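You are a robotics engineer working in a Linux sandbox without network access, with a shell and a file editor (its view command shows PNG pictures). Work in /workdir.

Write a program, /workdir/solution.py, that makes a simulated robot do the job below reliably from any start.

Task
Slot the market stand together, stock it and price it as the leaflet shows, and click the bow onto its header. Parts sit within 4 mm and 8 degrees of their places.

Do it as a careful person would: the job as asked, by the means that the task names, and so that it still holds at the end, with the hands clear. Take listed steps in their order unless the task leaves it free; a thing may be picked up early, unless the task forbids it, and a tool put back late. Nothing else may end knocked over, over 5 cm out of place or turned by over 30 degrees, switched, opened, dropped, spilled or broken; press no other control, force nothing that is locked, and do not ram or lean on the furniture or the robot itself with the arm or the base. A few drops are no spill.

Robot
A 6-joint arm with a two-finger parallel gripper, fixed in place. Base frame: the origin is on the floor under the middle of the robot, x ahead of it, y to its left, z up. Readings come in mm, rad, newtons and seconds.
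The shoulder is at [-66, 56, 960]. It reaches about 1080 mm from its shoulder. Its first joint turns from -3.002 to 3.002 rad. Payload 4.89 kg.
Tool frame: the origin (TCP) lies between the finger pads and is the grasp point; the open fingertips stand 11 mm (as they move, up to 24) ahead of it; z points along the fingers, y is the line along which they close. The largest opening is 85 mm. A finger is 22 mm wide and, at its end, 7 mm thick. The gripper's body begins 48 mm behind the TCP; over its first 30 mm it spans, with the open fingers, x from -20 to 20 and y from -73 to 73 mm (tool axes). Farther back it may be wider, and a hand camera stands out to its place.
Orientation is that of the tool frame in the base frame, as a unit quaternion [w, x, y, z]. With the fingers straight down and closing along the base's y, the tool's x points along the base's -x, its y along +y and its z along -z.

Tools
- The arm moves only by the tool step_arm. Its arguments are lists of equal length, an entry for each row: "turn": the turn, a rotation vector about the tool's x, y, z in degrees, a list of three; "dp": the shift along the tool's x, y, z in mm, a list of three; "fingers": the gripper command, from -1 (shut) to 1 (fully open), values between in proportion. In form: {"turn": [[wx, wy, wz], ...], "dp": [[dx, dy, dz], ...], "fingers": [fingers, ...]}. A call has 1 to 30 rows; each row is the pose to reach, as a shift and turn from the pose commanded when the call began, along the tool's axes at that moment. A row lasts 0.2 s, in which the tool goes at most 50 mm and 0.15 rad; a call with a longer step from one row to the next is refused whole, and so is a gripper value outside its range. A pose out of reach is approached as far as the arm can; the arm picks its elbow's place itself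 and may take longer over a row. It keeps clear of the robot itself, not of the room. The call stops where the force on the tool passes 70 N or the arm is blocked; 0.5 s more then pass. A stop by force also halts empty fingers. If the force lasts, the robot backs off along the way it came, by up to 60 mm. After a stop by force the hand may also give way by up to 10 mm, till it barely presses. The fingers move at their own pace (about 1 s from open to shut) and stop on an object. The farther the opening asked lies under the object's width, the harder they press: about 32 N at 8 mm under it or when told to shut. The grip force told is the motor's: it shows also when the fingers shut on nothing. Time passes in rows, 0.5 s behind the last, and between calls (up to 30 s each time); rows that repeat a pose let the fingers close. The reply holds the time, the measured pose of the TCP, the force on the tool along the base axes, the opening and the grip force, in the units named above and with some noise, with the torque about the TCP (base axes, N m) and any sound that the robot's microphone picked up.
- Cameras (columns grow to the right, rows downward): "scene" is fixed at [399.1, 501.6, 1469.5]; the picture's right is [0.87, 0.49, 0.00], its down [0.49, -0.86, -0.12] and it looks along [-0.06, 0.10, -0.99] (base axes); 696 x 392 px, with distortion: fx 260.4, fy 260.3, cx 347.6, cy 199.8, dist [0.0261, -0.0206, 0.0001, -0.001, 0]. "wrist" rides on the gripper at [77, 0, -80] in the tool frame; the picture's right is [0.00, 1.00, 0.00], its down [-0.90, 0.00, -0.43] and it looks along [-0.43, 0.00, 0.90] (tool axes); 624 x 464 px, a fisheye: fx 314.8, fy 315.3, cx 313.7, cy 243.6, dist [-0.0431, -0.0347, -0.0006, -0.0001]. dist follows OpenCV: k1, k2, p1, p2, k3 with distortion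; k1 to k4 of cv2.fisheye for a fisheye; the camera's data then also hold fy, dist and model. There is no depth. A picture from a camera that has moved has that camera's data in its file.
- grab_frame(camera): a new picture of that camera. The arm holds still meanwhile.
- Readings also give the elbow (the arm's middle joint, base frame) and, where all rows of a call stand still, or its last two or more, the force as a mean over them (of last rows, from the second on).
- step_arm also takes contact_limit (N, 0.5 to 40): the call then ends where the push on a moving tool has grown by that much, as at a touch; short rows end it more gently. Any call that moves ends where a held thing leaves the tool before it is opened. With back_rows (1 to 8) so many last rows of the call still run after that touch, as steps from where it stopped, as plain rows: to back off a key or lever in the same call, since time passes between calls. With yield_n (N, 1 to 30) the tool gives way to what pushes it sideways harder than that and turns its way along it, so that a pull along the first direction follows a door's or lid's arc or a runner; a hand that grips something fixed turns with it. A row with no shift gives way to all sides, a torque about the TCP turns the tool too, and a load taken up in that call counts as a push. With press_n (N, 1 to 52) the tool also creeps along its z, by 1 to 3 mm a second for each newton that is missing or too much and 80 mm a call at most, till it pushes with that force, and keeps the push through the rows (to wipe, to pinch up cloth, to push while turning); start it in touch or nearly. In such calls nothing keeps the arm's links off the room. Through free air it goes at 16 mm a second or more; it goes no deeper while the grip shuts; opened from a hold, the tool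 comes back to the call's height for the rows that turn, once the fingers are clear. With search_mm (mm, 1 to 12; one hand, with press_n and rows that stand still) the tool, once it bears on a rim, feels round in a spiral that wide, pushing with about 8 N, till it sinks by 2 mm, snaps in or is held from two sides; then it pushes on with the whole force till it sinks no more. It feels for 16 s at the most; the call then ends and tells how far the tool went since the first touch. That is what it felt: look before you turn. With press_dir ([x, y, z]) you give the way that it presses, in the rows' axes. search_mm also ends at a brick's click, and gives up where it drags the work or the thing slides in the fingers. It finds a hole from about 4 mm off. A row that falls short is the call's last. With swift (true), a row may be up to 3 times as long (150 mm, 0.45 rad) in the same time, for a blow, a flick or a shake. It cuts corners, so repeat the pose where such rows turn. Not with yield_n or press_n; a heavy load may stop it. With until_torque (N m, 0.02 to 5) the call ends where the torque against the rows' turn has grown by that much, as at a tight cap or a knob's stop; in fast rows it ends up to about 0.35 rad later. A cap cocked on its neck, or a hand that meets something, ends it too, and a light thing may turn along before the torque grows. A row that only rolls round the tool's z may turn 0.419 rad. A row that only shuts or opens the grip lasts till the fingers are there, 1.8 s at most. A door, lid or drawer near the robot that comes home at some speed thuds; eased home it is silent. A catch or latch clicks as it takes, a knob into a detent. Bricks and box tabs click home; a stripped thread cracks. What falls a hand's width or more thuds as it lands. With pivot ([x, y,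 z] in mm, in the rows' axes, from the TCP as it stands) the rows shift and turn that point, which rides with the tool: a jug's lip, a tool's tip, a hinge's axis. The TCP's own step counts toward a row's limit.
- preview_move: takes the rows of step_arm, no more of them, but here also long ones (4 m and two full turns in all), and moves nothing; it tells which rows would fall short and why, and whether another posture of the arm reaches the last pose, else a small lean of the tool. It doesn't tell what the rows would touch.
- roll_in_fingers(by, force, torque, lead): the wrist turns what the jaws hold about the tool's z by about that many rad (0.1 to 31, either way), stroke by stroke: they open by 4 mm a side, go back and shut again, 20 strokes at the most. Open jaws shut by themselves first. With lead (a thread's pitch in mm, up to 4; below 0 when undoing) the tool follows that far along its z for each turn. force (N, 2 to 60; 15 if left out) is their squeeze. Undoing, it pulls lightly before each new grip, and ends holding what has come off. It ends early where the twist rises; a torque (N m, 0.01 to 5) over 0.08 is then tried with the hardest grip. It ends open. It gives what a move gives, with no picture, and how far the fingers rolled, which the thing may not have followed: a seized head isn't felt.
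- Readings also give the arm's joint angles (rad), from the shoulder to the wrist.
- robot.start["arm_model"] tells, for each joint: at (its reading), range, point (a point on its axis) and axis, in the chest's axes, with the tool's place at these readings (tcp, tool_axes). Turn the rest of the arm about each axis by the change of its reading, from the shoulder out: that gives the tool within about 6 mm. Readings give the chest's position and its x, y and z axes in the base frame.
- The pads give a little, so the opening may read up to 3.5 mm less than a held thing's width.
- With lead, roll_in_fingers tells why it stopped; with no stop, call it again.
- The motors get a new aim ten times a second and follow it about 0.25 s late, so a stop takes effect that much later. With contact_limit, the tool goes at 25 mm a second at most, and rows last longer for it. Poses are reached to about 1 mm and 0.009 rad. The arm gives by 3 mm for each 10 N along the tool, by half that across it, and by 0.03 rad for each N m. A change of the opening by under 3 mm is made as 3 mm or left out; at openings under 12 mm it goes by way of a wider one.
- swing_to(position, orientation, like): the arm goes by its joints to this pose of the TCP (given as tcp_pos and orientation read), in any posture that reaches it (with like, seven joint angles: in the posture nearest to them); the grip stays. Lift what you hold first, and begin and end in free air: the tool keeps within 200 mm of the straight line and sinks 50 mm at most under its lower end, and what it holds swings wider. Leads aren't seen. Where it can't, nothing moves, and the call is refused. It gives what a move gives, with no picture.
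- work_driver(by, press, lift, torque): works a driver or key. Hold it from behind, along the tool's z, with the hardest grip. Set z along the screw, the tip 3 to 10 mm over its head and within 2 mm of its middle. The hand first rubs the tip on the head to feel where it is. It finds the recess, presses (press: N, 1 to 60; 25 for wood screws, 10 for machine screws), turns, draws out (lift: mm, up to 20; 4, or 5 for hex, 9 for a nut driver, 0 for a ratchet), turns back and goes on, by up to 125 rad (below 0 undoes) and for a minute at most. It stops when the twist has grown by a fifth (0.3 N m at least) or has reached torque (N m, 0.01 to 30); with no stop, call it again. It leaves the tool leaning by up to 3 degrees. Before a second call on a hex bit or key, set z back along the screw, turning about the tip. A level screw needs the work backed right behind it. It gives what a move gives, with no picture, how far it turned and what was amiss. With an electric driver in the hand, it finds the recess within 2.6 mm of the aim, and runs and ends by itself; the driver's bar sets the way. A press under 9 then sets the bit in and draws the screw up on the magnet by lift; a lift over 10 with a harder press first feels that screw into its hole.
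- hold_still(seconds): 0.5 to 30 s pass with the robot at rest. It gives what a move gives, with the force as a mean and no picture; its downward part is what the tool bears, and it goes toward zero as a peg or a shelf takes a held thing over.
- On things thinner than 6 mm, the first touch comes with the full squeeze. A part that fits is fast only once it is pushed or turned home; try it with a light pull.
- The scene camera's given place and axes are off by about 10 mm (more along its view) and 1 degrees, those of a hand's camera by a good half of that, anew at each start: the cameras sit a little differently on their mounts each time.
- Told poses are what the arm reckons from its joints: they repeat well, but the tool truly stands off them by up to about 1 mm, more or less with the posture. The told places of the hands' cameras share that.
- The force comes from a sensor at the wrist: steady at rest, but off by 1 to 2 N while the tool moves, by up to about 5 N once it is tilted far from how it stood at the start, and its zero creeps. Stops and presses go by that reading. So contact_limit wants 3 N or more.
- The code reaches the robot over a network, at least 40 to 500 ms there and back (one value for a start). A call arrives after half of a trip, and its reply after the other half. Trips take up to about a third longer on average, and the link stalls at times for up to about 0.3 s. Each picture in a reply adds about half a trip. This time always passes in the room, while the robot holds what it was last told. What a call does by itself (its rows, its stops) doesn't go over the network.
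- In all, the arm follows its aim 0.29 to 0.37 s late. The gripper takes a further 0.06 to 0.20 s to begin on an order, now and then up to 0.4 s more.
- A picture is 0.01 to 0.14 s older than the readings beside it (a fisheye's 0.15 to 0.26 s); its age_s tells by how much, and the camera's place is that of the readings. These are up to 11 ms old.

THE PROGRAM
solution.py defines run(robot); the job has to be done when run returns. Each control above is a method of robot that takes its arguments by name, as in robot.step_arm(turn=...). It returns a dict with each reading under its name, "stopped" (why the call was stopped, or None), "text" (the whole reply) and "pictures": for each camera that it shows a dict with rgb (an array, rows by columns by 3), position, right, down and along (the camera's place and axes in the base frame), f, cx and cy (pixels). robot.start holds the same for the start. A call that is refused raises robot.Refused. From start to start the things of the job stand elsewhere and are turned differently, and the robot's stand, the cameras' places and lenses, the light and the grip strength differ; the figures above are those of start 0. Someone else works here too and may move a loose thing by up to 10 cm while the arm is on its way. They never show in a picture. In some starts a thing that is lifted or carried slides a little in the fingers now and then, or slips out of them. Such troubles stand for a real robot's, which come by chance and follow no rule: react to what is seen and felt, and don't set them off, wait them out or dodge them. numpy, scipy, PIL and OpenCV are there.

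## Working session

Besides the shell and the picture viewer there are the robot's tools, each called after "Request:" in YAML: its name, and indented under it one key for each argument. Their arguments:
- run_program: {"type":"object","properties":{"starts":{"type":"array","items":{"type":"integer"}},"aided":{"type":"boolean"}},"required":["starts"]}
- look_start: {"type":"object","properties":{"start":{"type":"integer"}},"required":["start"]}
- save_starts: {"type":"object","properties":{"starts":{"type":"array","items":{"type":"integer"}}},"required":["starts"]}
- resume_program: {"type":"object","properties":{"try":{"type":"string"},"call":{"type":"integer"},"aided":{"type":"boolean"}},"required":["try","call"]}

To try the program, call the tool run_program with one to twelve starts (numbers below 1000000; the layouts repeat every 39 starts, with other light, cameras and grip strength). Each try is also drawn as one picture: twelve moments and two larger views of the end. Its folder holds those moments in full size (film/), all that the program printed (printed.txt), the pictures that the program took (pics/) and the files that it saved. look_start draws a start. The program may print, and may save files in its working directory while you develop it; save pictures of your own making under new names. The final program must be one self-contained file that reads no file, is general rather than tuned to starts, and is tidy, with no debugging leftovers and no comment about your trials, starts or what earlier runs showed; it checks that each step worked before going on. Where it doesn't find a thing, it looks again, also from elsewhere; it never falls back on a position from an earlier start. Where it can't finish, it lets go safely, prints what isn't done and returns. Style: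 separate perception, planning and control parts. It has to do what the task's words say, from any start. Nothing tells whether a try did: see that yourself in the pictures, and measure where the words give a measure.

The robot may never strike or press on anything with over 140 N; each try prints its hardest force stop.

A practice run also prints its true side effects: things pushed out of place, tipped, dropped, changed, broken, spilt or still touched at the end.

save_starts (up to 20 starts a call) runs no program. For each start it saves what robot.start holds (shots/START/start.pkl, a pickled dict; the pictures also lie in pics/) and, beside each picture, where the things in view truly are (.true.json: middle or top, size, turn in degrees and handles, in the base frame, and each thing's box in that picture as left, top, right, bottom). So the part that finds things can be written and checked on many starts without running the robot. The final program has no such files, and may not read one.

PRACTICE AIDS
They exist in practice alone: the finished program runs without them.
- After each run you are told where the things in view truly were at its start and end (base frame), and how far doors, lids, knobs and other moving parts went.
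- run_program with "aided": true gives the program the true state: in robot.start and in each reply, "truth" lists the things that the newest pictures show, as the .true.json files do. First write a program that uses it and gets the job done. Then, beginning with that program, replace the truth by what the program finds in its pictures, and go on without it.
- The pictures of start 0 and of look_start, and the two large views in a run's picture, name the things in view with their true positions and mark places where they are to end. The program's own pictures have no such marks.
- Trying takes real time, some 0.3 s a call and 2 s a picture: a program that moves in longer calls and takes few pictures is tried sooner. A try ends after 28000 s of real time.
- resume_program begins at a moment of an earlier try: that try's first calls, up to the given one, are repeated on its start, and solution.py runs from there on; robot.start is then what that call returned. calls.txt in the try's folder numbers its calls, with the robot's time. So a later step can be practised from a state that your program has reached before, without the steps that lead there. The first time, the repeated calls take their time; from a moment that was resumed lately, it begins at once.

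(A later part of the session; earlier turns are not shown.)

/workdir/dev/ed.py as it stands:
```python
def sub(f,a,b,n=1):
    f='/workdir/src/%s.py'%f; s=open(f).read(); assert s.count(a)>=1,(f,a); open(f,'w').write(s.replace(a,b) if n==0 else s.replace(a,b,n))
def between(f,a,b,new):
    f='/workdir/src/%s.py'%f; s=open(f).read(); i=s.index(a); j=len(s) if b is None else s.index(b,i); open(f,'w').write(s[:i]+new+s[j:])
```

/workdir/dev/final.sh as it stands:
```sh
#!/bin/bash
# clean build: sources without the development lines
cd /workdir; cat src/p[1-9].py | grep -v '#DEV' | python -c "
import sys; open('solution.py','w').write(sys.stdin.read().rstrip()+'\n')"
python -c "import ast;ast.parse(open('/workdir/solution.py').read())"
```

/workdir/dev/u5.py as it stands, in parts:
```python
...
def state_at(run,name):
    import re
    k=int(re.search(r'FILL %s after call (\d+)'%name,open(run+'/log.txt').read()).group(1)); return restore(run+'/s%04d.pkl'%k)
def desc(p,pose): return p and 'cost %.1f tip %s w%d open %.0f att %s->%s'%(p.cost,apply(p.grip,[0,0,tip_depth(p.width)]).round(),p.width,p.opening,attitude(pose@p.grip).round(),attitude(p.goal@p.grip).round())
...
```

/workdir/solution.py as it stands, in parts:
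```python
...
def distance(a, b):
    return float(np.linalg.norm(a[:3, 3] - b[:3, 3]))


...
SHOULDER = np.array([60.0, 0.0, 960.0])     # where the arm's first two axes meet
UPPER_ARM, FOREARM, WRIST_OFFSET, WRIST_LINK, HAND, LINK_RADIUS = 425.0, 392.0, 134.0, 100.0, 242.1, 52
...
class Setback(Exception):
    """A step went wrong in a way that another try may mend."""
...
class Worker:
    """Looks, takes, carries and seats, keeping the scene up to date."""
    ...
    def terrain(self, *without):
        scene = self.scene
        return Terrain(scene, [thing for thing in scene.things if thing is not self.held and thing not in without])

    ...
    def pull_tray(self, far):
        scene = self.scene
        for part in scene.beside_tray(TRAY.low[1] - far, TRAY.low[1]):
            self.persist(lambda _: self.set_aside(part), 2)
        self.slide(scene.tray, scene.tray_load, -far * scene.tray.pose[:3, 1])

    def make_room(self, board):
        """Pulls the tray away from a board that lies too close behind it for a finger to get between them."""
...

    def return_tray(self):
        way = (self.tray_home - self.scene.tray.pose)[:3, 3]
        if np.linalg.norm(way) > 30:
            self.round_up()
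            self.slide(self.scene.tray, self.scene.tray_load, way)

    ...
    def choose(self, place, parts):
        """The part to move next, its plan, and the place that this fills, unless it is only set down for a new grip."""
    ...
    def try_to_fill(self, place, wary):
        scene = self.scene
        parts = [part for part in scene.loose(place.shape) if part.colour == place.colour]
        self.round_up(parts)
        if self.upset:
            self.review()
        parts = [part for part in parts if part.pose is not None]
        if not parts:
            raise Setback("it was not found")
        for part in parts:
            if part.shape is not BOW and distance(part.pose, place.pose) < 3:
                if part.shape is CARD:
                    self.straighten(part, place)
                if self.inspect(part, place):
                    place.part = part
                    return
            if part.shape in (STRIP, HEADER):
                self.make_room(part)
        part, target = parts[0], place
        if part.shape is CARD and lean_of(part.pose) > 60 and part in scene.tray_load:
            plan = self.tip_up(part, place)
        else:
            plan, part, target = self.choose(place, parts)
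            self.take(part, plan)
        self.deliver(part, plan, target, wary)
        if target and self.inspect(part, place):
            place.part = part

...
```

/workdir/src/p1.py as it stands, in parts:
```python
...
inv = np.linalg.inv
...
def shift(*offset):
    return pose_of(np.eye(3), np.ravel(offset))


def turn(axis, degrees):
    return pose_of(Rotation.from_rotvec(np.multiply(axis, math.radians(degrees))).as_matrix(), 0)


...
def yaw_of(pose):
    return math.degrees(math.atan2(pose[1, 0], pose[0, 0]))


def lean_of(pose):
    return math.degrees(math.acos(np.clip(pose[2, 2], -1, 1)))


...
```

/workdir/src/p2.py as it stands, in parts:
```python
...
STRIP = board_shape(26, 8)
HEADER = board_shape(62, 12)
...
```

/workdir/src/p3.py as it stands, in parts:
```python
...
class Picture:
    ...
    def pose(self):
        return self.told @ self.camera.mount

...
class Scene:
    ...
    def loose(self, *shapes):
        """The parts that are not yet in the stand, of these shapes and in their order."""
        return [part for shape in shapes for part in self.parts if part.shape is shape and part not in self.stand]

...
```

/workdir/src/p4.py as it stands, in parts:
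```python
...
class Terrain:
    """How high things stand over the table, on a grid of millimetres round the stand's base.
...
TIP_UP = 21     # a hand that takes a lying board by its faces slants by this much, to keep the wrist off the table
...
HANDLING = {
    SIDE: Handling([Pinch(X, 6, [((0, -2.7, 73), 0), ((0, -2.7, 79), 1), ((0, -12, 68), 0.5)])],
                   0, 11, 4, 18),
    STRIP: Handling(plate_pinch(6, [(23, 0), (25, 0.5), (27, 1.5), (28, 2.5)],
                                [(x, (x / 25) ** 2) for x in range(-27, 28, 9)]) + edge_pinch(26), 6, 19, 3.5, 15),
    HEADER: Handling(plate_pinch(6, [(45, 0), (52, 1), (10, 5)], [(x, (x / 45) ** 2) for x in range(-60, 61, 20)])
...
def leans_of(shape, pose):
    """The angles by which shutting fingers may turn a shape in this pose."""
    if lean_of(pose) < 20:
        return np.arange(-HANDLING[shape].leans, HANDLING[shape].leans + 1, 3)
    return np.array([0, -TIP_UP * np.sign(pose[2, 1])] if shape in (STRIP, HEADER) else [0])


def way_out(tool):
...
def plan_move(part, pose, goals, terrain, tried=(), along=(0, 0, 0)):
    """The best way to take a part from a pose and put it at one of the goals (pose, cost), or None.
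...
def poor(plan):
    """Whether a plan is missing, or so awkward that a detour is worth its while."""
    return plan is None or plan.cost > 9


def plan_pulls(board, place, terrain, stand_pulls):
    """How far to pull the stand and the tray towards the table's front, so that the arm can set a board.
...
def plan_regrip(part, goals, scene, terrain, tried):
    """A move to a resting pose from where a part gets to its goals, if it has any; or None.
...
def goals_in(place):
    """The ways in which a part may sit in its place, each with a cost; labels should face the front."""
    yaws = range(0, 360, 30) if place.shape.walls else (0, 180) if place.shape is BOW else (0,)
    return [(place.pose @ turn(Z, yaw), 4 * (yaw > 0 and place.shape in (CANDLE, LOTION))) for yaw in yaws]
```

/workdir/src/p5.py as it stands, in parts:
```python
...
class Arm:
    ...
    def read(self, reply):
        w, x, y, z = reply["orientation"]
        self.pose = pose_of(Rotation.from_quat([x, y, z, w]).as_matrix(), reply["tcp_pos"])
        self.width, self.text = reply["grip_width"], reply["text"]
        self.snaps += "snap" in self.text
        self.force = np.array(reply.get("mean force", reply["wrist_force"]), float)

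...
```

View /tmp/f57.png

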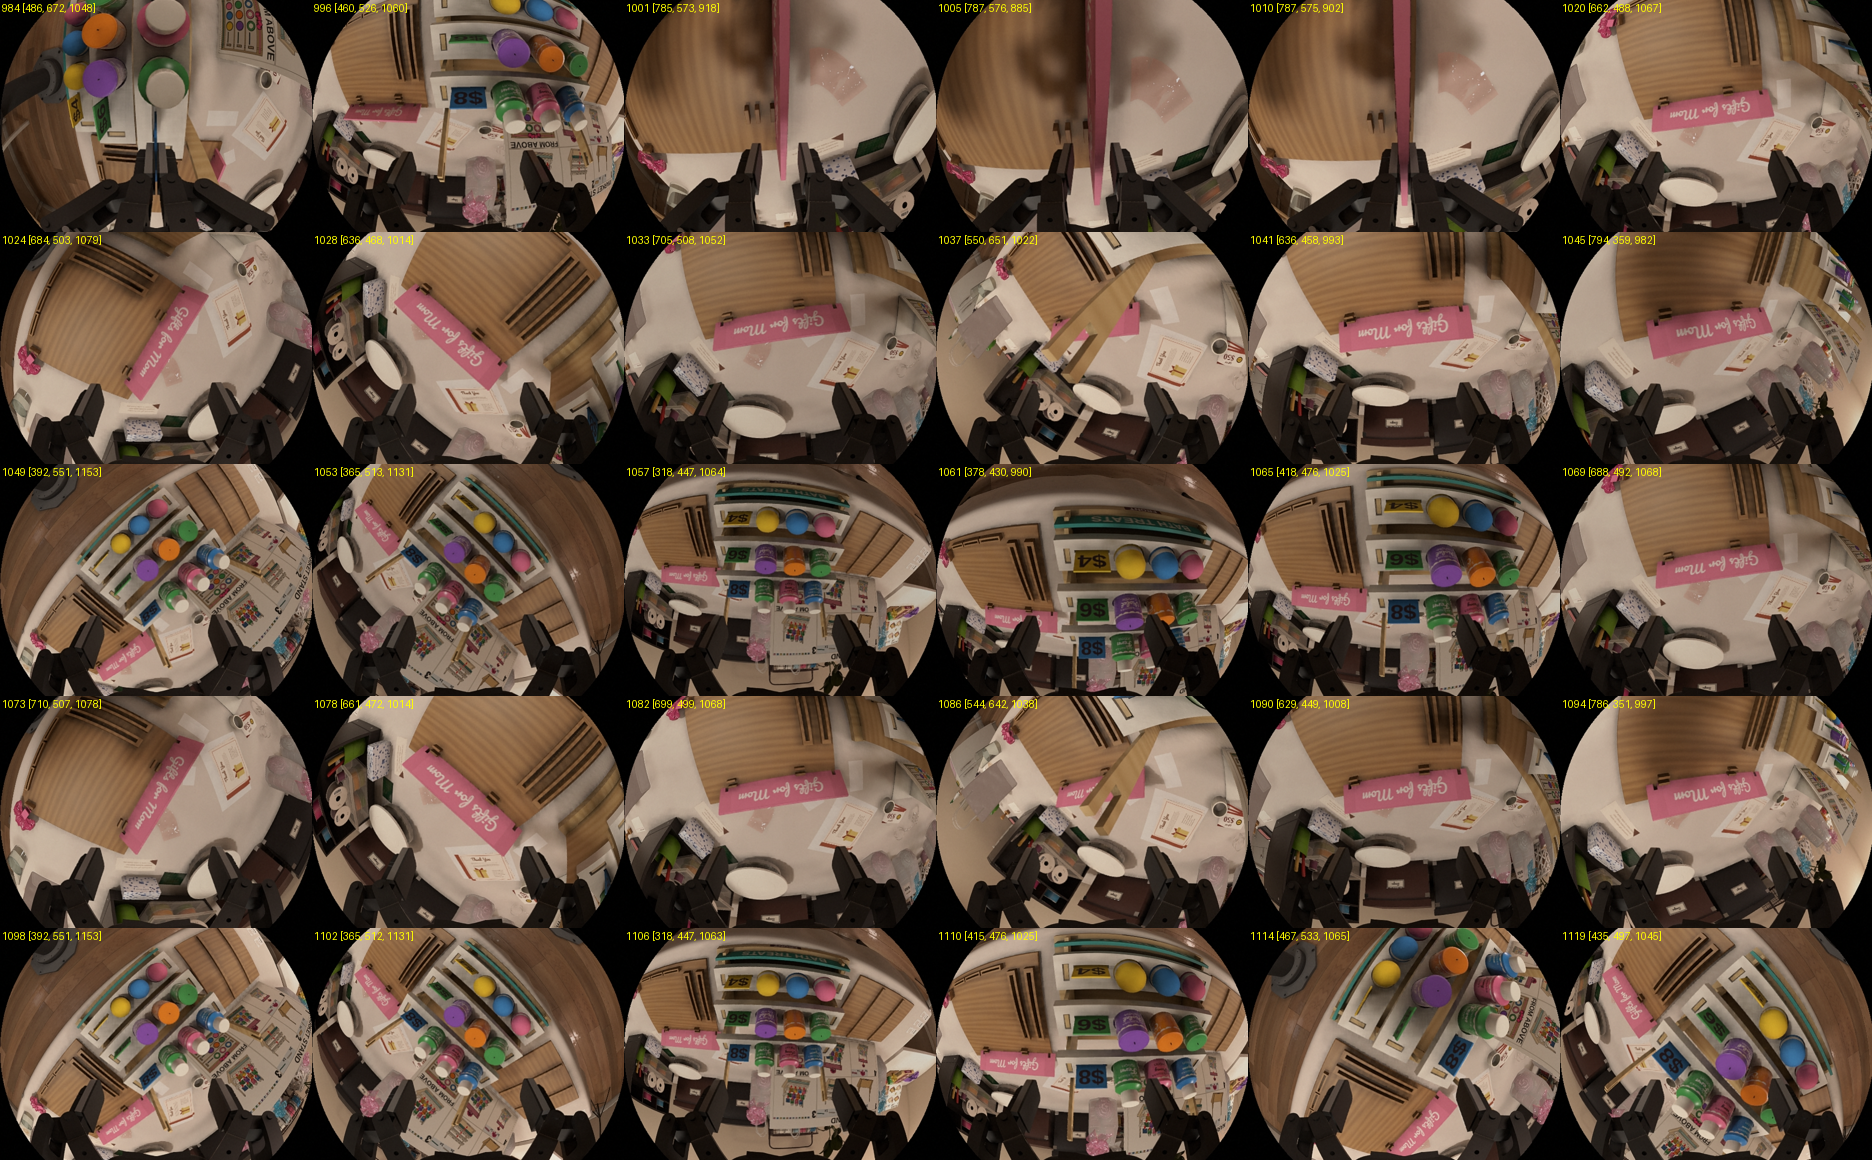

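View /tmp/070_wrist_ends.png

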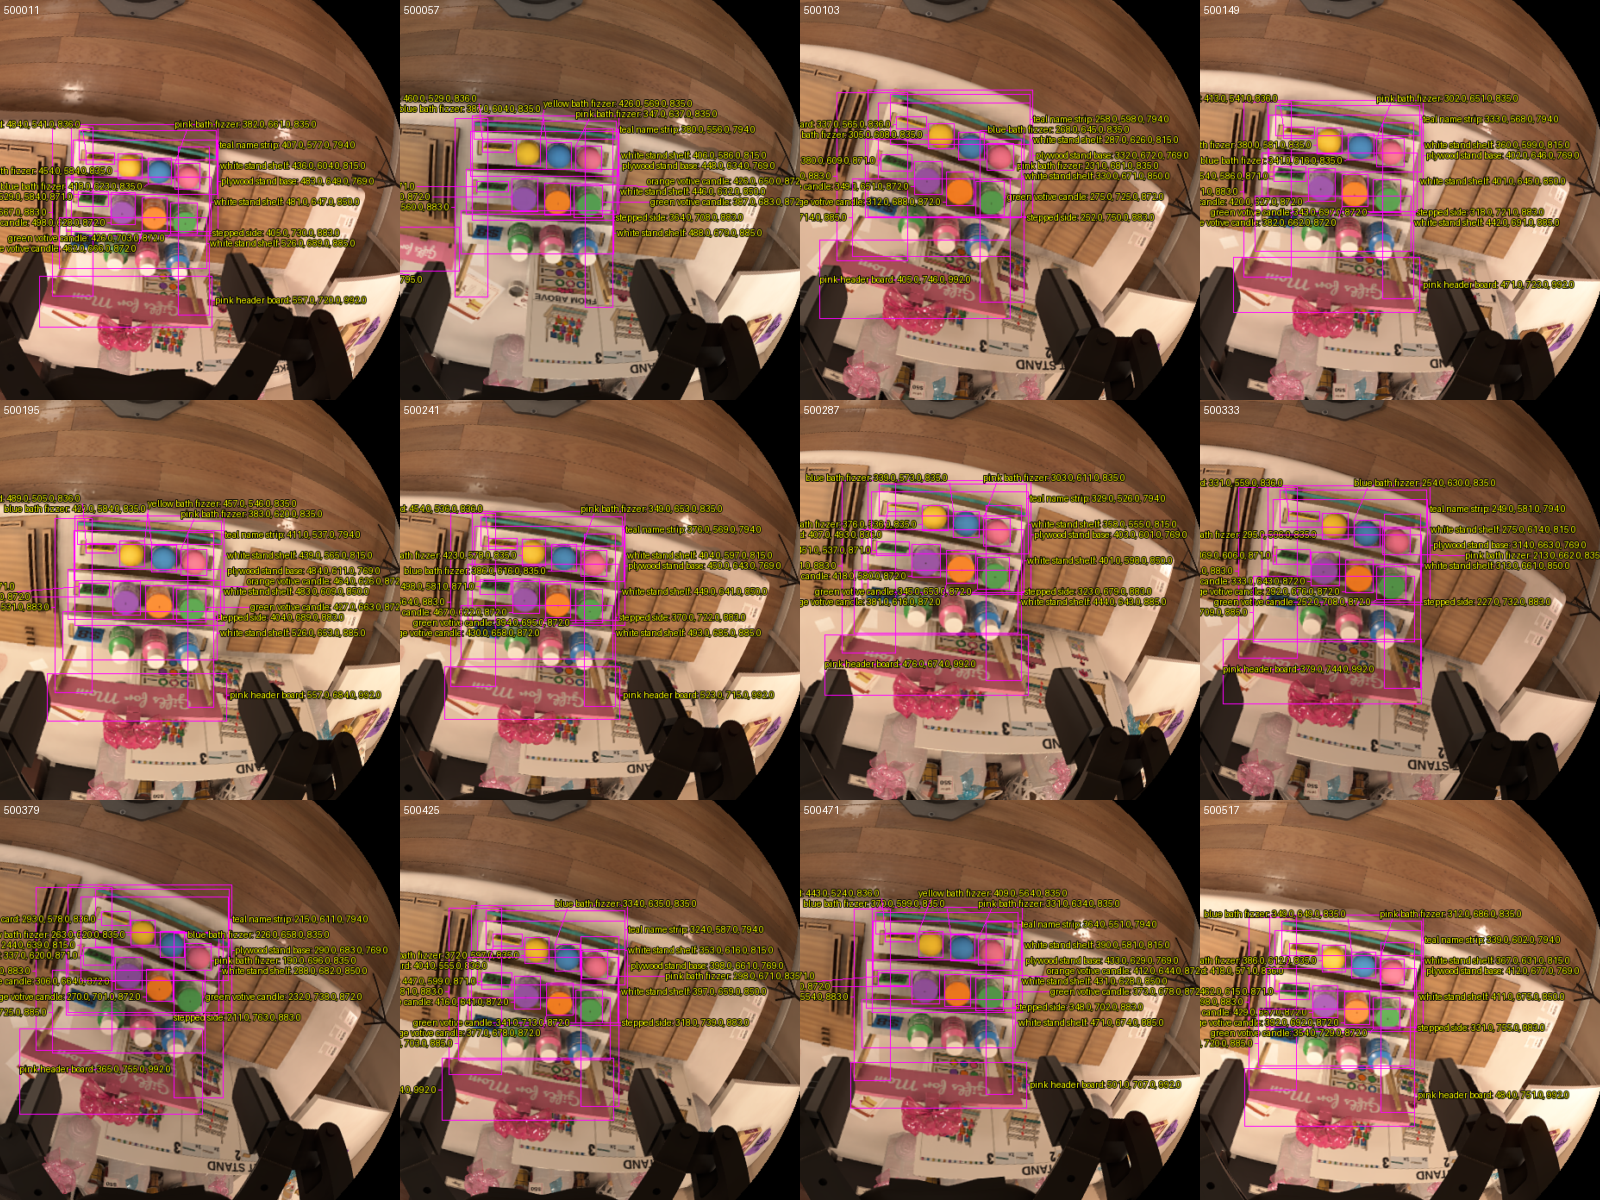

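```bash
cd /workdir && cat > dev/u12.py <<'E'
import sys
sys.argv=sys.argv[:1]
exec(open('/workdir/dev/u5.py').read())
c=state_at('runs/060_start7402','header'); part=c.loose(HEADER)[0]; place=next(p for p in c.places if p.shape is HEADER)
M=shift(448,634,760)@turn(Z,-41)@inv(c.base.pose)
for t in c.stand: t.pose=M@t.pose
M=shift(818,554,768)@turn(Z,-45)@inv(shift(part.pose[:3,3])@turn(Z,yaw_of(part.pose)))
for t in list(c.tray_load): t.pose=M@t.pose
for lean in (-35,-17,-25,-50,30):
  part.pose=shift(799,574,768+31*np.cos(np.radians(lean))+3*abs(np.sin(np.radians(lean))))@turn(Z,-45)@turn(X,lean)@shift(0,0,-31)
  print('lean',lean,part in c.tray_load,plan_pulls(part,place,Terrain(c,[c.leaflet]),(0,)))
  load=list(c.tray_load); P=[t.pose for t in load]
  for d in (0,23,47,75):
    for t,p in zip(load,P): t.pose=shift(-d*c.tray.pose[:3,1])@p
    T=Terrain(c,[t for t in c.things if t is not part]); p=plan_move(part,part.pose,goals_in(place),T)
    q=plan_regrip(part,goals_in(place),c,T,[]) if poor(p) else None
    print('  ',d,desc(p,part.pose),p and p.lean,'| regrip',desc(q,part.pose),flush=True)
  for t,p in zip(load,P): t.pose=p
E
time python3 dev/u12.py; grep -n "def tray_load" -B1 -A12 src/p3.py; grep -n "def round_up" -A32 src/p6.py;  grep -n "def take" -A62 src/p6.py
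```

```text
pulls header [(44.6, 0, 0), (44.9, 0, 25), (49.9, 0, 50), (55.9, 0, 80)]
lean -35 True (0, 0)
   0 None None | regrip None
   23 None None | regrip None
   47 None None | regrip None
   75 cost 29.1 tip [62.  0.  1.] w6 open 64 att [-31. -19.  73.]->[ -0. -10.  92.] 21.0 | regrip None
pulls header [(110.0, 0, 0), (115.0, 0, 25), (120.0, 0, 50), (24.8, 0, 80)]
lean -17 True (0, 80)
   0 None None | regrip None
   23 None None | regrip None
   47 None None | regrip None
   75 cost 26.4 tip [20.  0.  1.] w6 open 30 att [-17.  -3.  79.]->[ 0. -0. 94.] 6 | regrip None
pulls header [(110.0, 0, 0), (115.0, 0, 25), (29.6, 0, 50), (23.0, 0, 80)]
lean -25 True (0, 80)
   0 None None | regrip None
   23 cost 12.7 tip [2. 0. 1.] w6 open 64 att [-22. -19.  77.]->[ -1. -15.  96.] 21.0 | regrip None
   47 cost 7.6 tip [-1.  0. 36.] w6 open 64 att [-25.   1.  81.]->[ 0.  5. 95.] 21.0 | regrip None
   75 cost 6.6 tip [-4.  0. 37.] w6 open 64 att [-28.  21.  85.]->[ 2. 25. 95.] 21.0 | regrip None
pulls header [(38.3, 0, 0), (42.7, 0, 25), (47.7, 0, 50), (53.7, 0, 80)]
lean -50 True (0, 0)
   0 None None | regrip None
   23 None None | regrip None
   47 None None | regrip None
   75 None None | regrip None
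pulls header [(3.1, 0, 0)]
lean 30 True (0, 0)
   0 cost 3.1 tip [-4.  0. 37.] w6 open 20 att [23. 31. 73.]->[ 2. 25. 95.] 0.0 | regrip None
   23 cost 3.1 tip [-4.  0. 37.] w6 open 20 att [23. 31. 73.]->[ 2. 25. 95.] 0.0 | regrip None
   47 cost 3.1 tip [-4.  0. 37.] w6 open 20 att [23. 31. 73.]->[ 2. 25. 95.] 0.0 | regrip None
   75 cost 3.1 tip [-4.  0. 37.] w6 open 20 att [23. 31. 73.]->[ 2. 25. 95.] 0.0 | regrip None
642-    @property
643:    def tray_load(self):
644-        """The tray and the loose parts on it."""
645-        return [self.tray] + [part for part in self.loose(*PLAY) if part.pose is not None
646-                              and (np.abs(apply(inv(self.tray.pose), part.middle)[:2]) < TRAY.high[:2] + 5).all()]
647-
648-    def beside_tray(self, y0, y1):
649-        """The loose parts on the table in a band as wide as the tray, in front of it or behind it."""
650-        band = np.array([box(TRAY.low[0] - 5, TRAY.high[0] + 5, y0, y1, -5, 20)])
651-        return [part for part in self.loose(*PLAY) if part.pose is not None and part not in self.tray_load
652-                and inside(apply(inv(self.tray.pose) @ part.pose, part.shape.skin), band).any()]
653-
654-    def follow(self, group, pictures, reach):
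655-        """Follows the tray or the base, with what it holds, if it has clearly moved; returns whether it shows."""
200:    def round_up(self, wanted=()):
201-        """Finds the parts that are astray, and those of the wanted ones that are missing or lie at a slant."""
202-        for part in [*wanted, *(part for part in self.scene.parts if part not in wanted)]:
203-            if part.astray or part in wanted and (part.pose is None or lean_of(part.pose) > 15):
204-                self.find(part)
205-
206-    # ---- taking and putting ----
207-
208-    def take(self, part, plan):
209-        """Brings the fingers round a part and shuts them on it."""
210-        arm, scene = self.arm, self.scene
211-        note('MOVE', part.name, 'cost %.1f' % plan.cost, apply(plan.grip, [0, 0, tip_depth(plan.width)]).round(), plan.lean, plan.opening, attitude(plan.goal @ plan.grip).round())  #DEV
212-
213-        def grasp():
214-            return part.pose @ leaning(plan.lean) @ plan.grip
215-
216-        def over(height):
217-            return shift(height * way_out(part.pose @ plan.grip)) @ grasp()
218-
219-        planned = grasp()
220-        self.tried.append(planned)
221-        rise = self.terrain().lift(planned, hand_points(int(plan.opening), plan.width), 8)
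222-        rise = float(max(min(rise + 25 * abs(planned[2, 1]), 45), rise, 20))
223-        self.travel(over(rise), plan.opening)
224-        above = self.look()
225-        if not scene.confirm(part, [above]):
226-            scene.lose(part)
227-            raise Setback("it is not where it was seen")
228-        if distance(grasp(), planned) > 8 or scene.audit([above], part):
229-            raise Setback("things have been moved")
230-        self.go([over(rise - 3)])
231-        self.go([grasp()], 6, contact_limit=5)
232-        if distance(arm.pose, grasp()) > 4:
208:    def take(self, part, plan):
209-        """Brings the fingers round a part and shuts them on it."""
210-        arm, scene = self.arm, self.scene
211-        note('MOVE', part.name, 'cost %.1f' % plan.cost, apply(plan.grip, [0, 0, tip_depth(plan.width)]).round(), plan.lean, plan.opening, attitude(plan.goal @ plan.grip).round())  #DEV
212-
213-        def grasp():
214-            return part.pose @ leaning(plan.lean) @ plan.grip
215-
216-        def over(height):
217-            return shift(height * way_out(part.pose @ plan.grip)) @ grasp()
218-
219-        planned = grasp()
220-        self.tried.append(planned)
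221-        rise = self.terrain().lift(planned, hand_points(int(plan.opening), plan.width), 8)
222-        rise = float(max(min(rise + 25 * abs(planned[2, 1]), 45), rise, 20))
223-        self.travel(over(rise), plan.opening)
224-        above = self.look()
225-        if not scene.confirm(part, [above]):
226-            scene.lose(part)
227-            raise Setback("it is not where it was seen")
228-        if distance(grasp(), planned) > 8 or scene.audit([above], part):
229-            raise Setback("things have been moved")
230-        self.go([over(rise - 3)])
231-        self.go([grasp()], 6, contact_limit=5)
232-        if distance(arm.pose, grasp()) > 4:
233-            self.back_out(part, rise, "the fingers met something")
234-        close, planned = self.look(), grasp()
235-        if not scene.confirm(part, [close], 0.6) or distance(grasp(), planned) > 4:
236-            self.back_out(part, rise, "it has been moved")
237-        scene.confirm(part, [above, close], 0.4)
238-        self.close_on(part, plan, rise)
239-
240-    def close_on(self, part, plan, rise):
241-        arm, give, grasp = self.arm, HANDLING[part.shape].give, part.pose @ leaning(plan.lean) @ plan.grip
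242-        arm.opening = plan.width if give else 0
243-        arm.rows([grasp])
244-        arm.settle()
245-        note('  gripped', part.name, arm.width, show(arm.pose, grasp))  #DEV
246-        if not max(plan.width - 5, 0.8) < arm.width < plan.width + 3 + give:
247-            arm.set_fingers(plan.opening)
248-            self.back_out(part, rise, "the fingers did not get it")
249-        off = inv(grasp) @ arm.pose
250-        self.grip = plan.grip @ twist(np.r_[off[:3, 3], rotation_between(np.eye(4), off)] * (1, 0, 1, 0, 1, 0))
251-        self.held, self.gripped, self.origin = part, arm.width, part.pose
252-
253-    def drag_to_brink(self, card):
254-        """Drags a lying card under the fingertips till its foot overhangs the tray's edge; returns the frame there."""
255-        arm, scene, terrain = self.arm, self.scene, self.terrain(card)
256-        along = plan_brink(scene.tray, terrain)
257-        if along is None:
258-            raise Setback("it lies flat, and there is no way to take it")
259-        lying = turn(X, -90) @ turn(Z, 180 * (card.pose[2, 1] > 0)) @ shift(-CARD.middle)
260-        for attempt in range(7):
261-            edge = brink(scene.tray, along)
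262-            start, goal = lying_frame(card), edge @ shift(0, CARD.middle[2] - 6, TRAY.solids[0, 5] + 1)
263-            aside, short, _ = (inv(goal) @ start)[:3, 3]
264-            note('  brink', show(start, goal))  #DEV
265-            if attempt and abs(short) < 1 and abs(aside) < 8 and angle(start, goal) < 2.5:
266-                return edge @ shift(aside, 0, 0)
267-            way = plan_drag(start, goal, terrain)
268-            self.travel(raised(way[0], 14), 22)
269-            arm.settle()
270-            self.lower(raised(way[0], -3), 3)
real	1m22.612s
user	1m21.967s
sys	0m0.206s
```

```bash
cd /workdir && python3 - <<'E'
exec(open('/workdir/dev/ed.py').read())
sub('p4','''    if lean_of(pose) < 20:
        return np.arange(-HANDLING[shape].leans, HANDLING[shape].leans + 1, 3)
    return np.array([0, -TIP_UP * np.sign(pose[2, 1])] if shape in (STRIP, HEADER) else [0])
''','''    if lean_of(pose) < 20:
        return np.arange(-HANDLING[shape].leans, HANDLING[shape].leans + 1, 3)
    upright = [lean_of(pose)] if TIP_UP < lean_of(pose) < 45 else []
    return -np.sign(pose[2, 1]) * np.array([0, TIP_UP, *upright] if shape in (STRIP, HEADER) else [0])
''')
E
sed -i 's/for lean in (-35,-17,-25,-50,30)/for lean in (-35,-28,-41)/; s/q=plan_regrip.*/q=None/; s/,plan_pulls(part,place,Terrain(c,\[c.leaflet\]),(0,)))/)/' dev/u12.py; time python3 dev/u12.py; grep -n "TRAY = " -A12 src/p2.py
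```

```text
lean -35 True
   0 cost 16.5 tip [-19.   0.   1.] w6 open 85 att [-34. -10.  80.]->[-1. -5. 97.] 34.99999999999999 | regrip None
   23 cost 10.8 tip [-2.  0. 36.] w6 open 85 att [-36.   5.  84.]->[ 1. 10. 95.] 34.99999999999999 | regrip None
   47 cost 10.1 tip [-4.  0. 37.] w6 open 85 att [-37.  20.  88.]->[ 2. 25. 95.] 34.99999999999999 | regrip None
   75 cost 10.0 tip [-4.  0. 37.] w6 open 85 att [-37.  20.  88.]->[ 2. 25. 95.] 34.99999999999999 | regrip None
lean -28 True
   0 cost 27.9 tip [2. 0. 1.] w6 open 78 att [-25. -20.  77.]->[ -1. -15.  96.] 27.999999999999996 | regrip None
   23 cost 9.3 tip [-1.  0. 36.] w6 open 78 att [-28.   1.  82.]->[ 0.  5. 95.] 27.999999999999996 | regrip None
   47 cost 8.5 tip [-3.  0. 37.] w6 open 78 att [-30.  16.  85.]->[ 2. 20. 95.] 27.999999999999996 | regrip None
   75 cost 7.1 tip [-2.  0. 36.] w6 open 64 att [-30.  11.  84.]->[ 1. 15. 95.] 21.0 | regrip None
lean -41 True
   0 cost 17.5 tip [2. 0. 1.] w6 open 85 att [-38. -17.  77.]->[ -1. -10.  96.] 41.0 | regrip None
   23 cost 12.3 tip [-2.  0. 36.] w6 open 85 att [-42.   4.  84.]->[ 1. 10. 95.] 41.0 | regrip None
   47 cost 11.5 tip [-4.  0. 37.] w6 open 85 att [-42.  20.  90.]->[ 2. 25. 95.] 41.0 | regrip None
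   75 cost 11.5 tip [-4.  0. 37.] w6 open 85 att [-42.  20.  89.]->[ 2. 25. 95.] 41.0 | regrip None
205:TRAY = Shape([box(-144.7, 144.7, -149, 149, 0, 8), box(120.7, 126.7, -127, -97, 8, 26)]
206-             + [box(x - 9, x + 9, RACK_Y - 90, RACK_Y + 90, 8, 20) for x in RACK_X]
207-             + [box(x - 26.5, x + 26.5, HOLDER_Y - 6, HOLDER_Y + 6, 8, 21.5) for x in HOLDER_X]
208-             + [box(x - 10, x + 10, y - 8, y + 8, 8, 20) for x in (-70, 70) for y in (109, 138)],
209-             [slab(289.4, 298, 8), slab(6, 30, 18) + np.r_[STUB, np.zeros(6)]]
210-             + [rectangle(x, RACK_Y, 20, *size) for x in RACK_X for size in ((18, 180), (8.5, 164, 1))]
211-             + [rectangle(x, HOLDER_Y, 21.5, *size) for x in HOLDER_X for size in ((53, 12), (47, 5, 1))])
212-
213-
214-def leaflet_shape():
215-    """The leaflet leans back by 14 degrees; its printed frames help to find it."""
216-    sheet = np.vstack([rectangle(0, 156.5, 0, 420, 297), rectangle(134.5, 67.5, 0, 119, 105, dark=1),
217-                       line((-200, 143, 0), (200, 143, 0)), line((-200, 274, 0), (200, 274, 0))]
real	0m2.762s
user	0m2.731s
sys	0m0.145s
```

```bash
cd /workdir && cp solution.py dev/solution_070.py && python3 - <<'E'
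exec(open('/workdir/dev/ed.py').read())
sub('p6','''    def return_tray(self):''','''    def draw_nearer(self, board, place):
        """Pulls the tray with a board that leans too far over on it to be taken from where it is."""
        scene = self.scene
        if (15 < lean_of(board.pose) < 45 and board in scene.tray_load
                and distance(scene.tray.pose, self.tray_home) < 55
                and poor(plan_move(board, board.pose, goals_in(place), self.terrain(board)))
                and np.linalg.norm(board.middle - SHOULDER) > UPPER_ARM + FOREARM + WRIST_LINK):
            self.pull_tray(45)
            raise Setback("it leant out of reach")

    def return_tray(self):''')
sub('p6','''                self.make_room(part)
''','''                self.make_room(part)
                self.draw_nearer(part, place)
''')
E
bash dev/final.sh; awk 'length>120' solution.py | wc -l; diff dev/solution_070.py solution.py; python3 -c "
import numpy as np
for d in (0,42): print(np.linalg.norm(np.array([799-d*.707,574-d*.707,795])-[60,0,960]),425+392+100)"
```

```text
0
1340c1340,1341
<     return np.array([0, -TIP_UP * np.sign(pose[2, 1])] if shape in (STRIP, HEADER) else [0])
---
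>     upright = [lean_of(pose)] if TIP_UP < lean_of(pose) < 45 else []
>     return -np.sign(pose[2, 1]) * np.array([0, TIP_UP, *upright] if shape in (STRIP, HEADER) else [0])
2056a2058,2067
>     def draw_nearer(self, board, place):
>         """Pulls the tray with a board that leans too far over on it to be taken from where it is."""
>         scene = self.scene
>         if (15 < lean_of(board.pose) < 45 and board in scene.tray_load
>                 and distance(scene.tray.pose, self.tray_home) < 55
>                 and poor(plan_move(board, board.pose, goals_in(place), self.terrain(board)))
>                 and np.linalg.norm(board.middle - SHOULDER) > UPPER_ARM + FOREARM + WRIST_LINK):
>             self.pull_tray(45)
>             raise Setback("it leant out of reach")
> 
2144a2156
>                 self.draw_nearer(part, place)
950.1694585704173 917
909.1804129390383 917
```

Request:
run_program:
  starts: [500057,600002]

```text
start 500057: the program ran to its end; ended at 1487 s after 1151 calls; force stops 0; side effects: none; picture: runs/071_start500057/film.png
truly, at the start (base frame, mm): plywood stand base middle [472.0, 661.0, 769.0], turned -42.0 degrees; stepped side middle [606.0, 525.0, 884.0], turned -45.0 degrees; stepped side middle [632.0, 499.0, 884.0], turned -45.0 degrees; pink header board middle [818.0, 554.0, 799.0], turned -45.0 degrees; teal name strip middle [797.0, 534.0, 781.0], turned -45.0 degrees; white stand shelf middle [185.0, 818.0, 783.0], turned -45.0 degrees; pink bath fizzer middle [681.0, 387.0, 790.0], turned -45.0 degrees; blue bath fizzer middle [724.0, 343.0, 790.0], turned -45.0 degrees; yellow bath fizzer middle [637.0, 431.0, 790.0], turned -45.0 degrees; yellow price card middle [634.0, 355.0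, 792.0], turned -45.0 degrees; white stand shelf middle [246.0, 878.0, 783.0], turned -45.0 degrees; green votive candle middle [771.0, 390.0, 793.0], turned -45.0 degrees; orange votive candle middle [693.0, 483.0, 793.0], turned -130.0 degrees; purple votive candle middle [727.0, 434.0, 793.0], turned -45.0 degrees; green price card middle [674.0, 315.0, 792.0], turned -45.0 degrees; white stand shelf middle [284.0, 959.0, 783.0], turned 135.0 degrees
truly, at the end (base frame, mm): plywood stand base middle [448.0, 634.0, 769.0], turned -42.0 degrees; stepped side middle [532.0, 559.0, 883.0], turned -42.0 degrees; stepped side middle [364.0, 709.0, 883.0], turned -42.0 degrees; pink header board middle [518.0, 711.0, 992.0], turned -42.0 degrees; teal name strip middle [379.0, 556.0, 794.0], turned -42.0 degrees; white stand shelf middle [407.0, 587.0, 815.0], turned -42.0 degrees; pink bath fizzer middle [348.0, 639.0, 835.0], turned 19.0 degrees; blue bath fizzer middle [387.0, 603.0, 835.0], turned 19.0 degrees; yellow bath fizzer middle [426.0, 569.0, 835.0], turned 19.0 degrees; yellow price card middle [460.0, 528.0, 836.0], turned -42.0 degrees; white stand shelf middle [447.0, 633.0, 850.0], turned -42.0 degrees; green votive candle middle [389.0, 684.0, 872.0], turned -40.0 degrees; orange votive candle middle [428.0, 649.0, 872.0], turned -126.0 degrees; purple votive candle middle [466.0, 616.0, 872.0], turned -43.0 degrees; green price card middle [501.0, 575.0, 871.0], turned -42.0 degrees; white stand shelf middle [489.0, 680.0, 885.0], turned -42.0 degrees

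start 600002: the program ran to its end; ended at 1522 s after 1040 calls; force stops 0; side effects: none; picture: runs/071_start600002/film.png
truly, at the start (base frame, mm): plywood stand base middle [427.0, 563.0, 769.0], turned -47.0 degrees; stepped side middle [558.0, 427.0, 884.0], turned -45.0 degrees; stepped side middle [583.0, 402.0, 884.0], turned -45.0 degrees; pink header board middle [769.0, 457.0, 799.0], turned -45.0 degrees; teal name strip middle [748.0, 437.0, 781.0], turned -45.0 degrees; white stand shelf middle [118.0, 750.0, 783.0], turned -46.0 degrees; pink bath fizzer middle [632.0, 290.0, 790.0], turned -45.0 degrees; blue bath fizzer middle [676.0, 246.0, 790.0], turned -45.0 degrees; yellow bath fizzer middle [588.0, 334.0, 790.0], turned -45.0 degrees; yellow price card middle [586.0, 258.0, 792.0], turned -45.0 degrees; white stand shelf middle [179.0, 809.0, 783.0], turned -46.0 degrees; green votive candle middle [733.0, 291.0, 793.0], turned -57.0 degrees; orange votive candle middle [635.0, 380.0, 793.0], turned -45.0 degrees; purple votive candle middle [679.0, 337.0, 793.0], turned -45.0 degrees; green price card middle [626.0, 217.0, 792.0], turned -45.0 degrees; white stand shelf middle [241.0, 868.0, 783.0], turned -46.0 degrees
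truly, at the end (base frame, mm): plywood stand base middle [427.0, 563.0, 769.0], turned -47.0 degrees; stepped side middle [351.0, 645.0, 883.0], turned -47.0 degrees; stepped side middle [502.0, 480.0, 883.0], turned -47.0 degrees; pink header board middle [502.0, 633.0, 992.0], turned -47.0 degrees; teal name strip middle [350.0, 492.0, 794.0], turned -48.0 degrees; white stand shelf middle [380.0, 520.0, 815.0], turned -47.0 degrees; pink bath fizzer middle [328.0, 577.0, 835.0], turned 14.0 degrees; blue bath fizzer middle [364.0, 539.0, 835.0], turned 12.0 degrees; yellow bath fizzer middle [398.0, 500.0, 835.0], turned 2.0 degrees; yellow price card middle [428.0, 457.0, 836.0], turned -48.0 degrees; white stand shelf middle [425.0, 562.0, 850.0], turned -47.0 degrees; green votive candle middle [371.0, 619.0, 872.0], turned -59.0 degrees; orange votive candle middle [407.0, 581.0, 872.0], turned -47.0 degrees; purple votive candle middle [442.0, 543.0, 872.0], turned -47.0 degrees; green price card middle [473.0, 499.0, 871.0], turned -47.0 degrees; white stand shelf middle [471.0, 603.0, 885.0], turned -47.0 degrees
```

```bash
cd /workdir && python3 - <<'E'
import json,glob,re
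from PIL import Image,ImageDraw
fs=sorted(glob.glob('/workdir/runs/071_start500057/pics/*wrist.json'),key=lambda f:int(re.findall(r'(\d+)_wrist',f)[0]))
fs=fs[-46:]+sorted(glob.glob('/workdir/runs/071_start600002/pics/*wrist.json'),key=lambda f:int(re.findall(r'(\d+)_wrist',f)[0]))[-2:]
im=Image.new('RGB',(8*240,6*178))
for i,f in enumerate(fs):
    n=re.findall(r'(\d+)_wrist',f)[0]
    a=Image.open(f[:-5]+'.png').resize((240,178)); ImageDraw.Draw(a).text((2,2),n,fill='yellow'); im.paste(a,(i%8*240,i//8*178))
im.save('/tmp/f57.png')
E
cmp solution.py runs/071_start500057/solution.py && echo same; grep -n "open(\|DEV\|note(\|pickle" solution.py | head; ls -l --time-style=full-iso runs/071_start*/calls.txt runs/071_start*/solution.py
```

```text
same
-rw-r--r-- 1 agent agent  24841 1970-01-01 00:00:00.000000000 +0000 runs/071_start500057/calls.txt
-rw-r--r-- 1 agent agent 116291 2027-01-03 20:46:07.233522358 +0000 runs/071_start500057/solution.py
-rw-r--r-- 1 agent agent  22383 1970-01-01 00:00:00.000000000 +0000 runs/071_start600002/calls.txt
-rw-r--r-- 1 agent agent 116291 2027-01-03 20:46:07.851283791 +0000 runs/071_start600002/solution.py
```

View /tmp/f57.png

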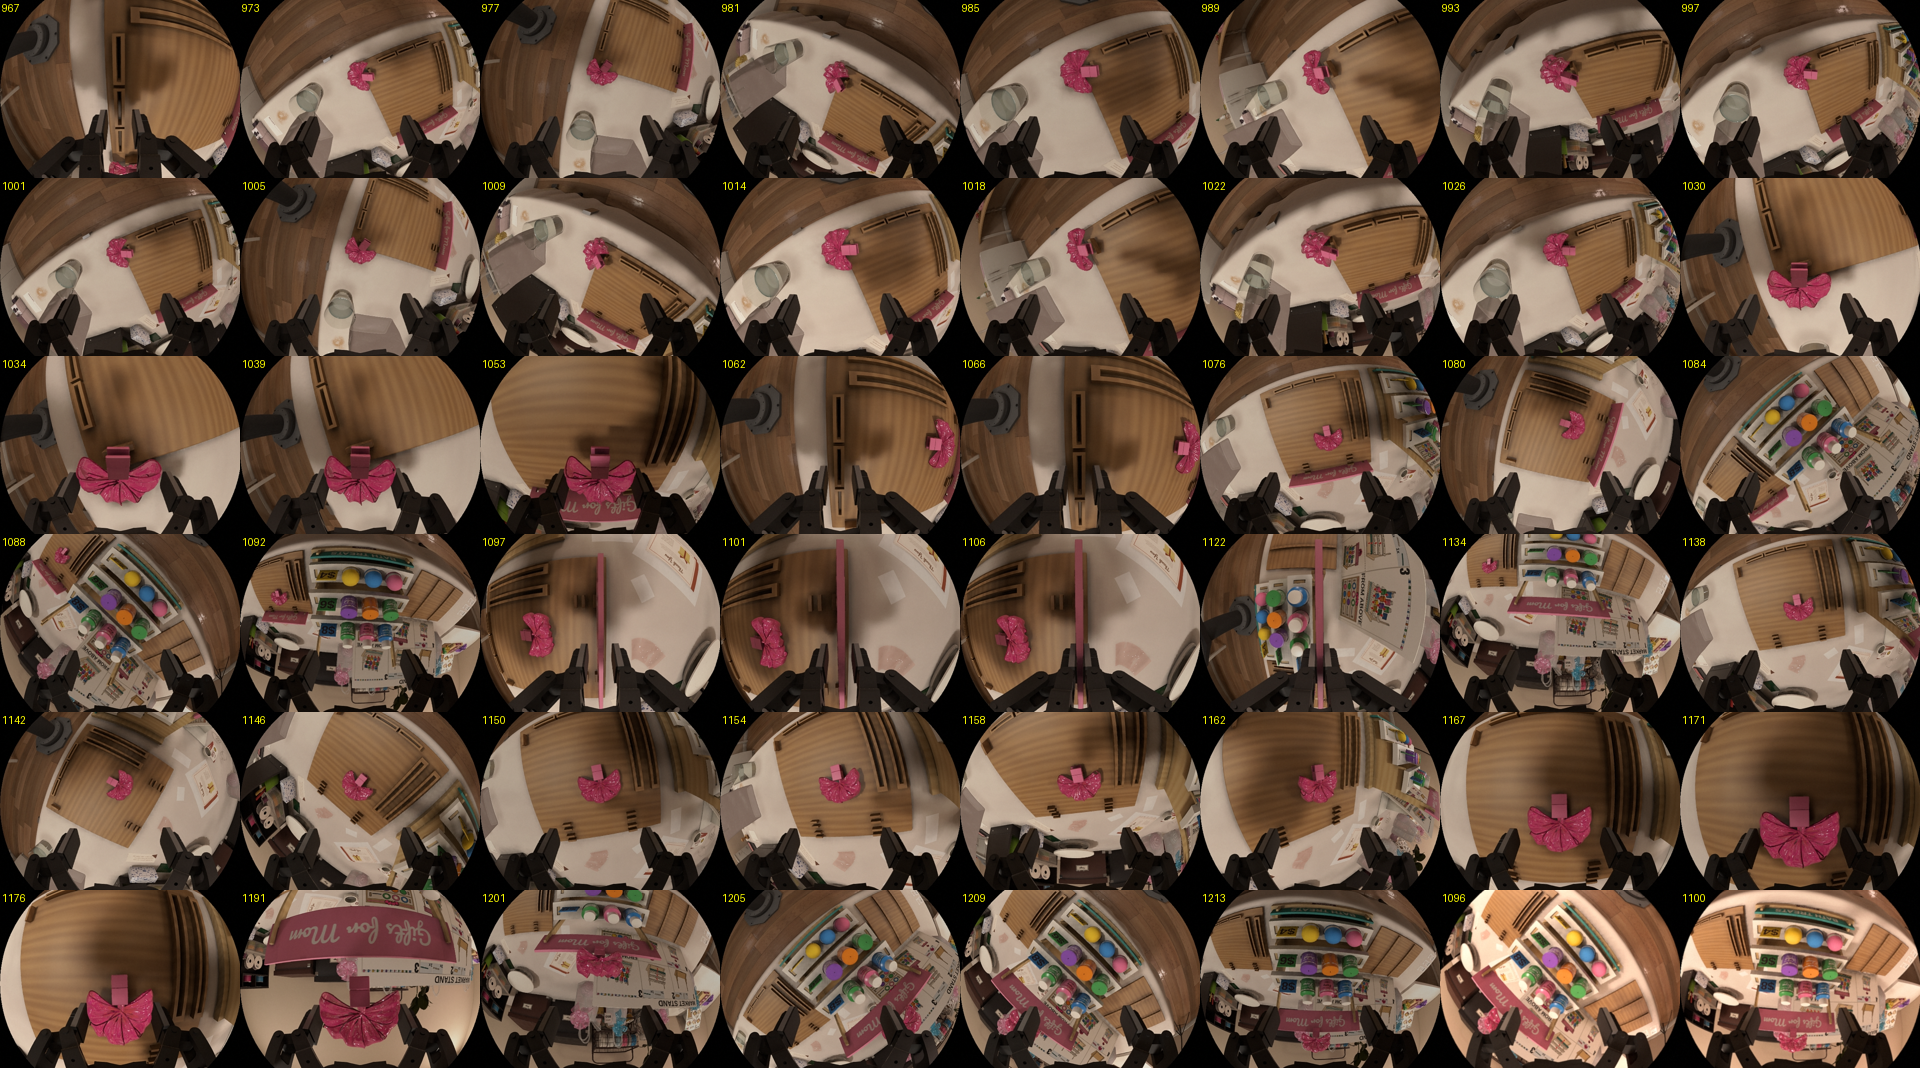

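```bash
cd /workdir && cat > dev/u13.py <<'E'
src=open('/workdir/dev/u12.py').read(); exec(src[:src.index('for lean in')])
part.pose=shift(799,574,795)@turn(Z,-45)@turn(X,-35)@shift(0,0,-31)
w=Worker.__new__(Worker); w.scene=c; w.held=None; w.tried=[]; w.tray_home=c.tray.pose
def pull(far):
    way=-0.94*far*c.tray.pose[:3,1]
    for t in list(c.tray_load): t.pose=shift(way)@t.pose
w.pull_tray=pull
for k in range(2):
    try: w.draw_nearer(part,place); print('no pull')
    except Setback as s: print('pulled:',s)
p,_,target=w.choose(place,[part]); print(desc(p,part.pose),p.lean,target.name)
E
timeout 100 python3 dev/u13.py; cmp solution.py runs/071_start600002/solution.py && echo "solution.py is the version last run"
```

```text
pulled: it leant out of reach
no pull
cost 10.2 tip [-3.  0. 37.] w6 open 85 att [-37.  15.  86.]->[ 2. 20. 95.] 34.99999999999999 header
solution.py is the version last run
```

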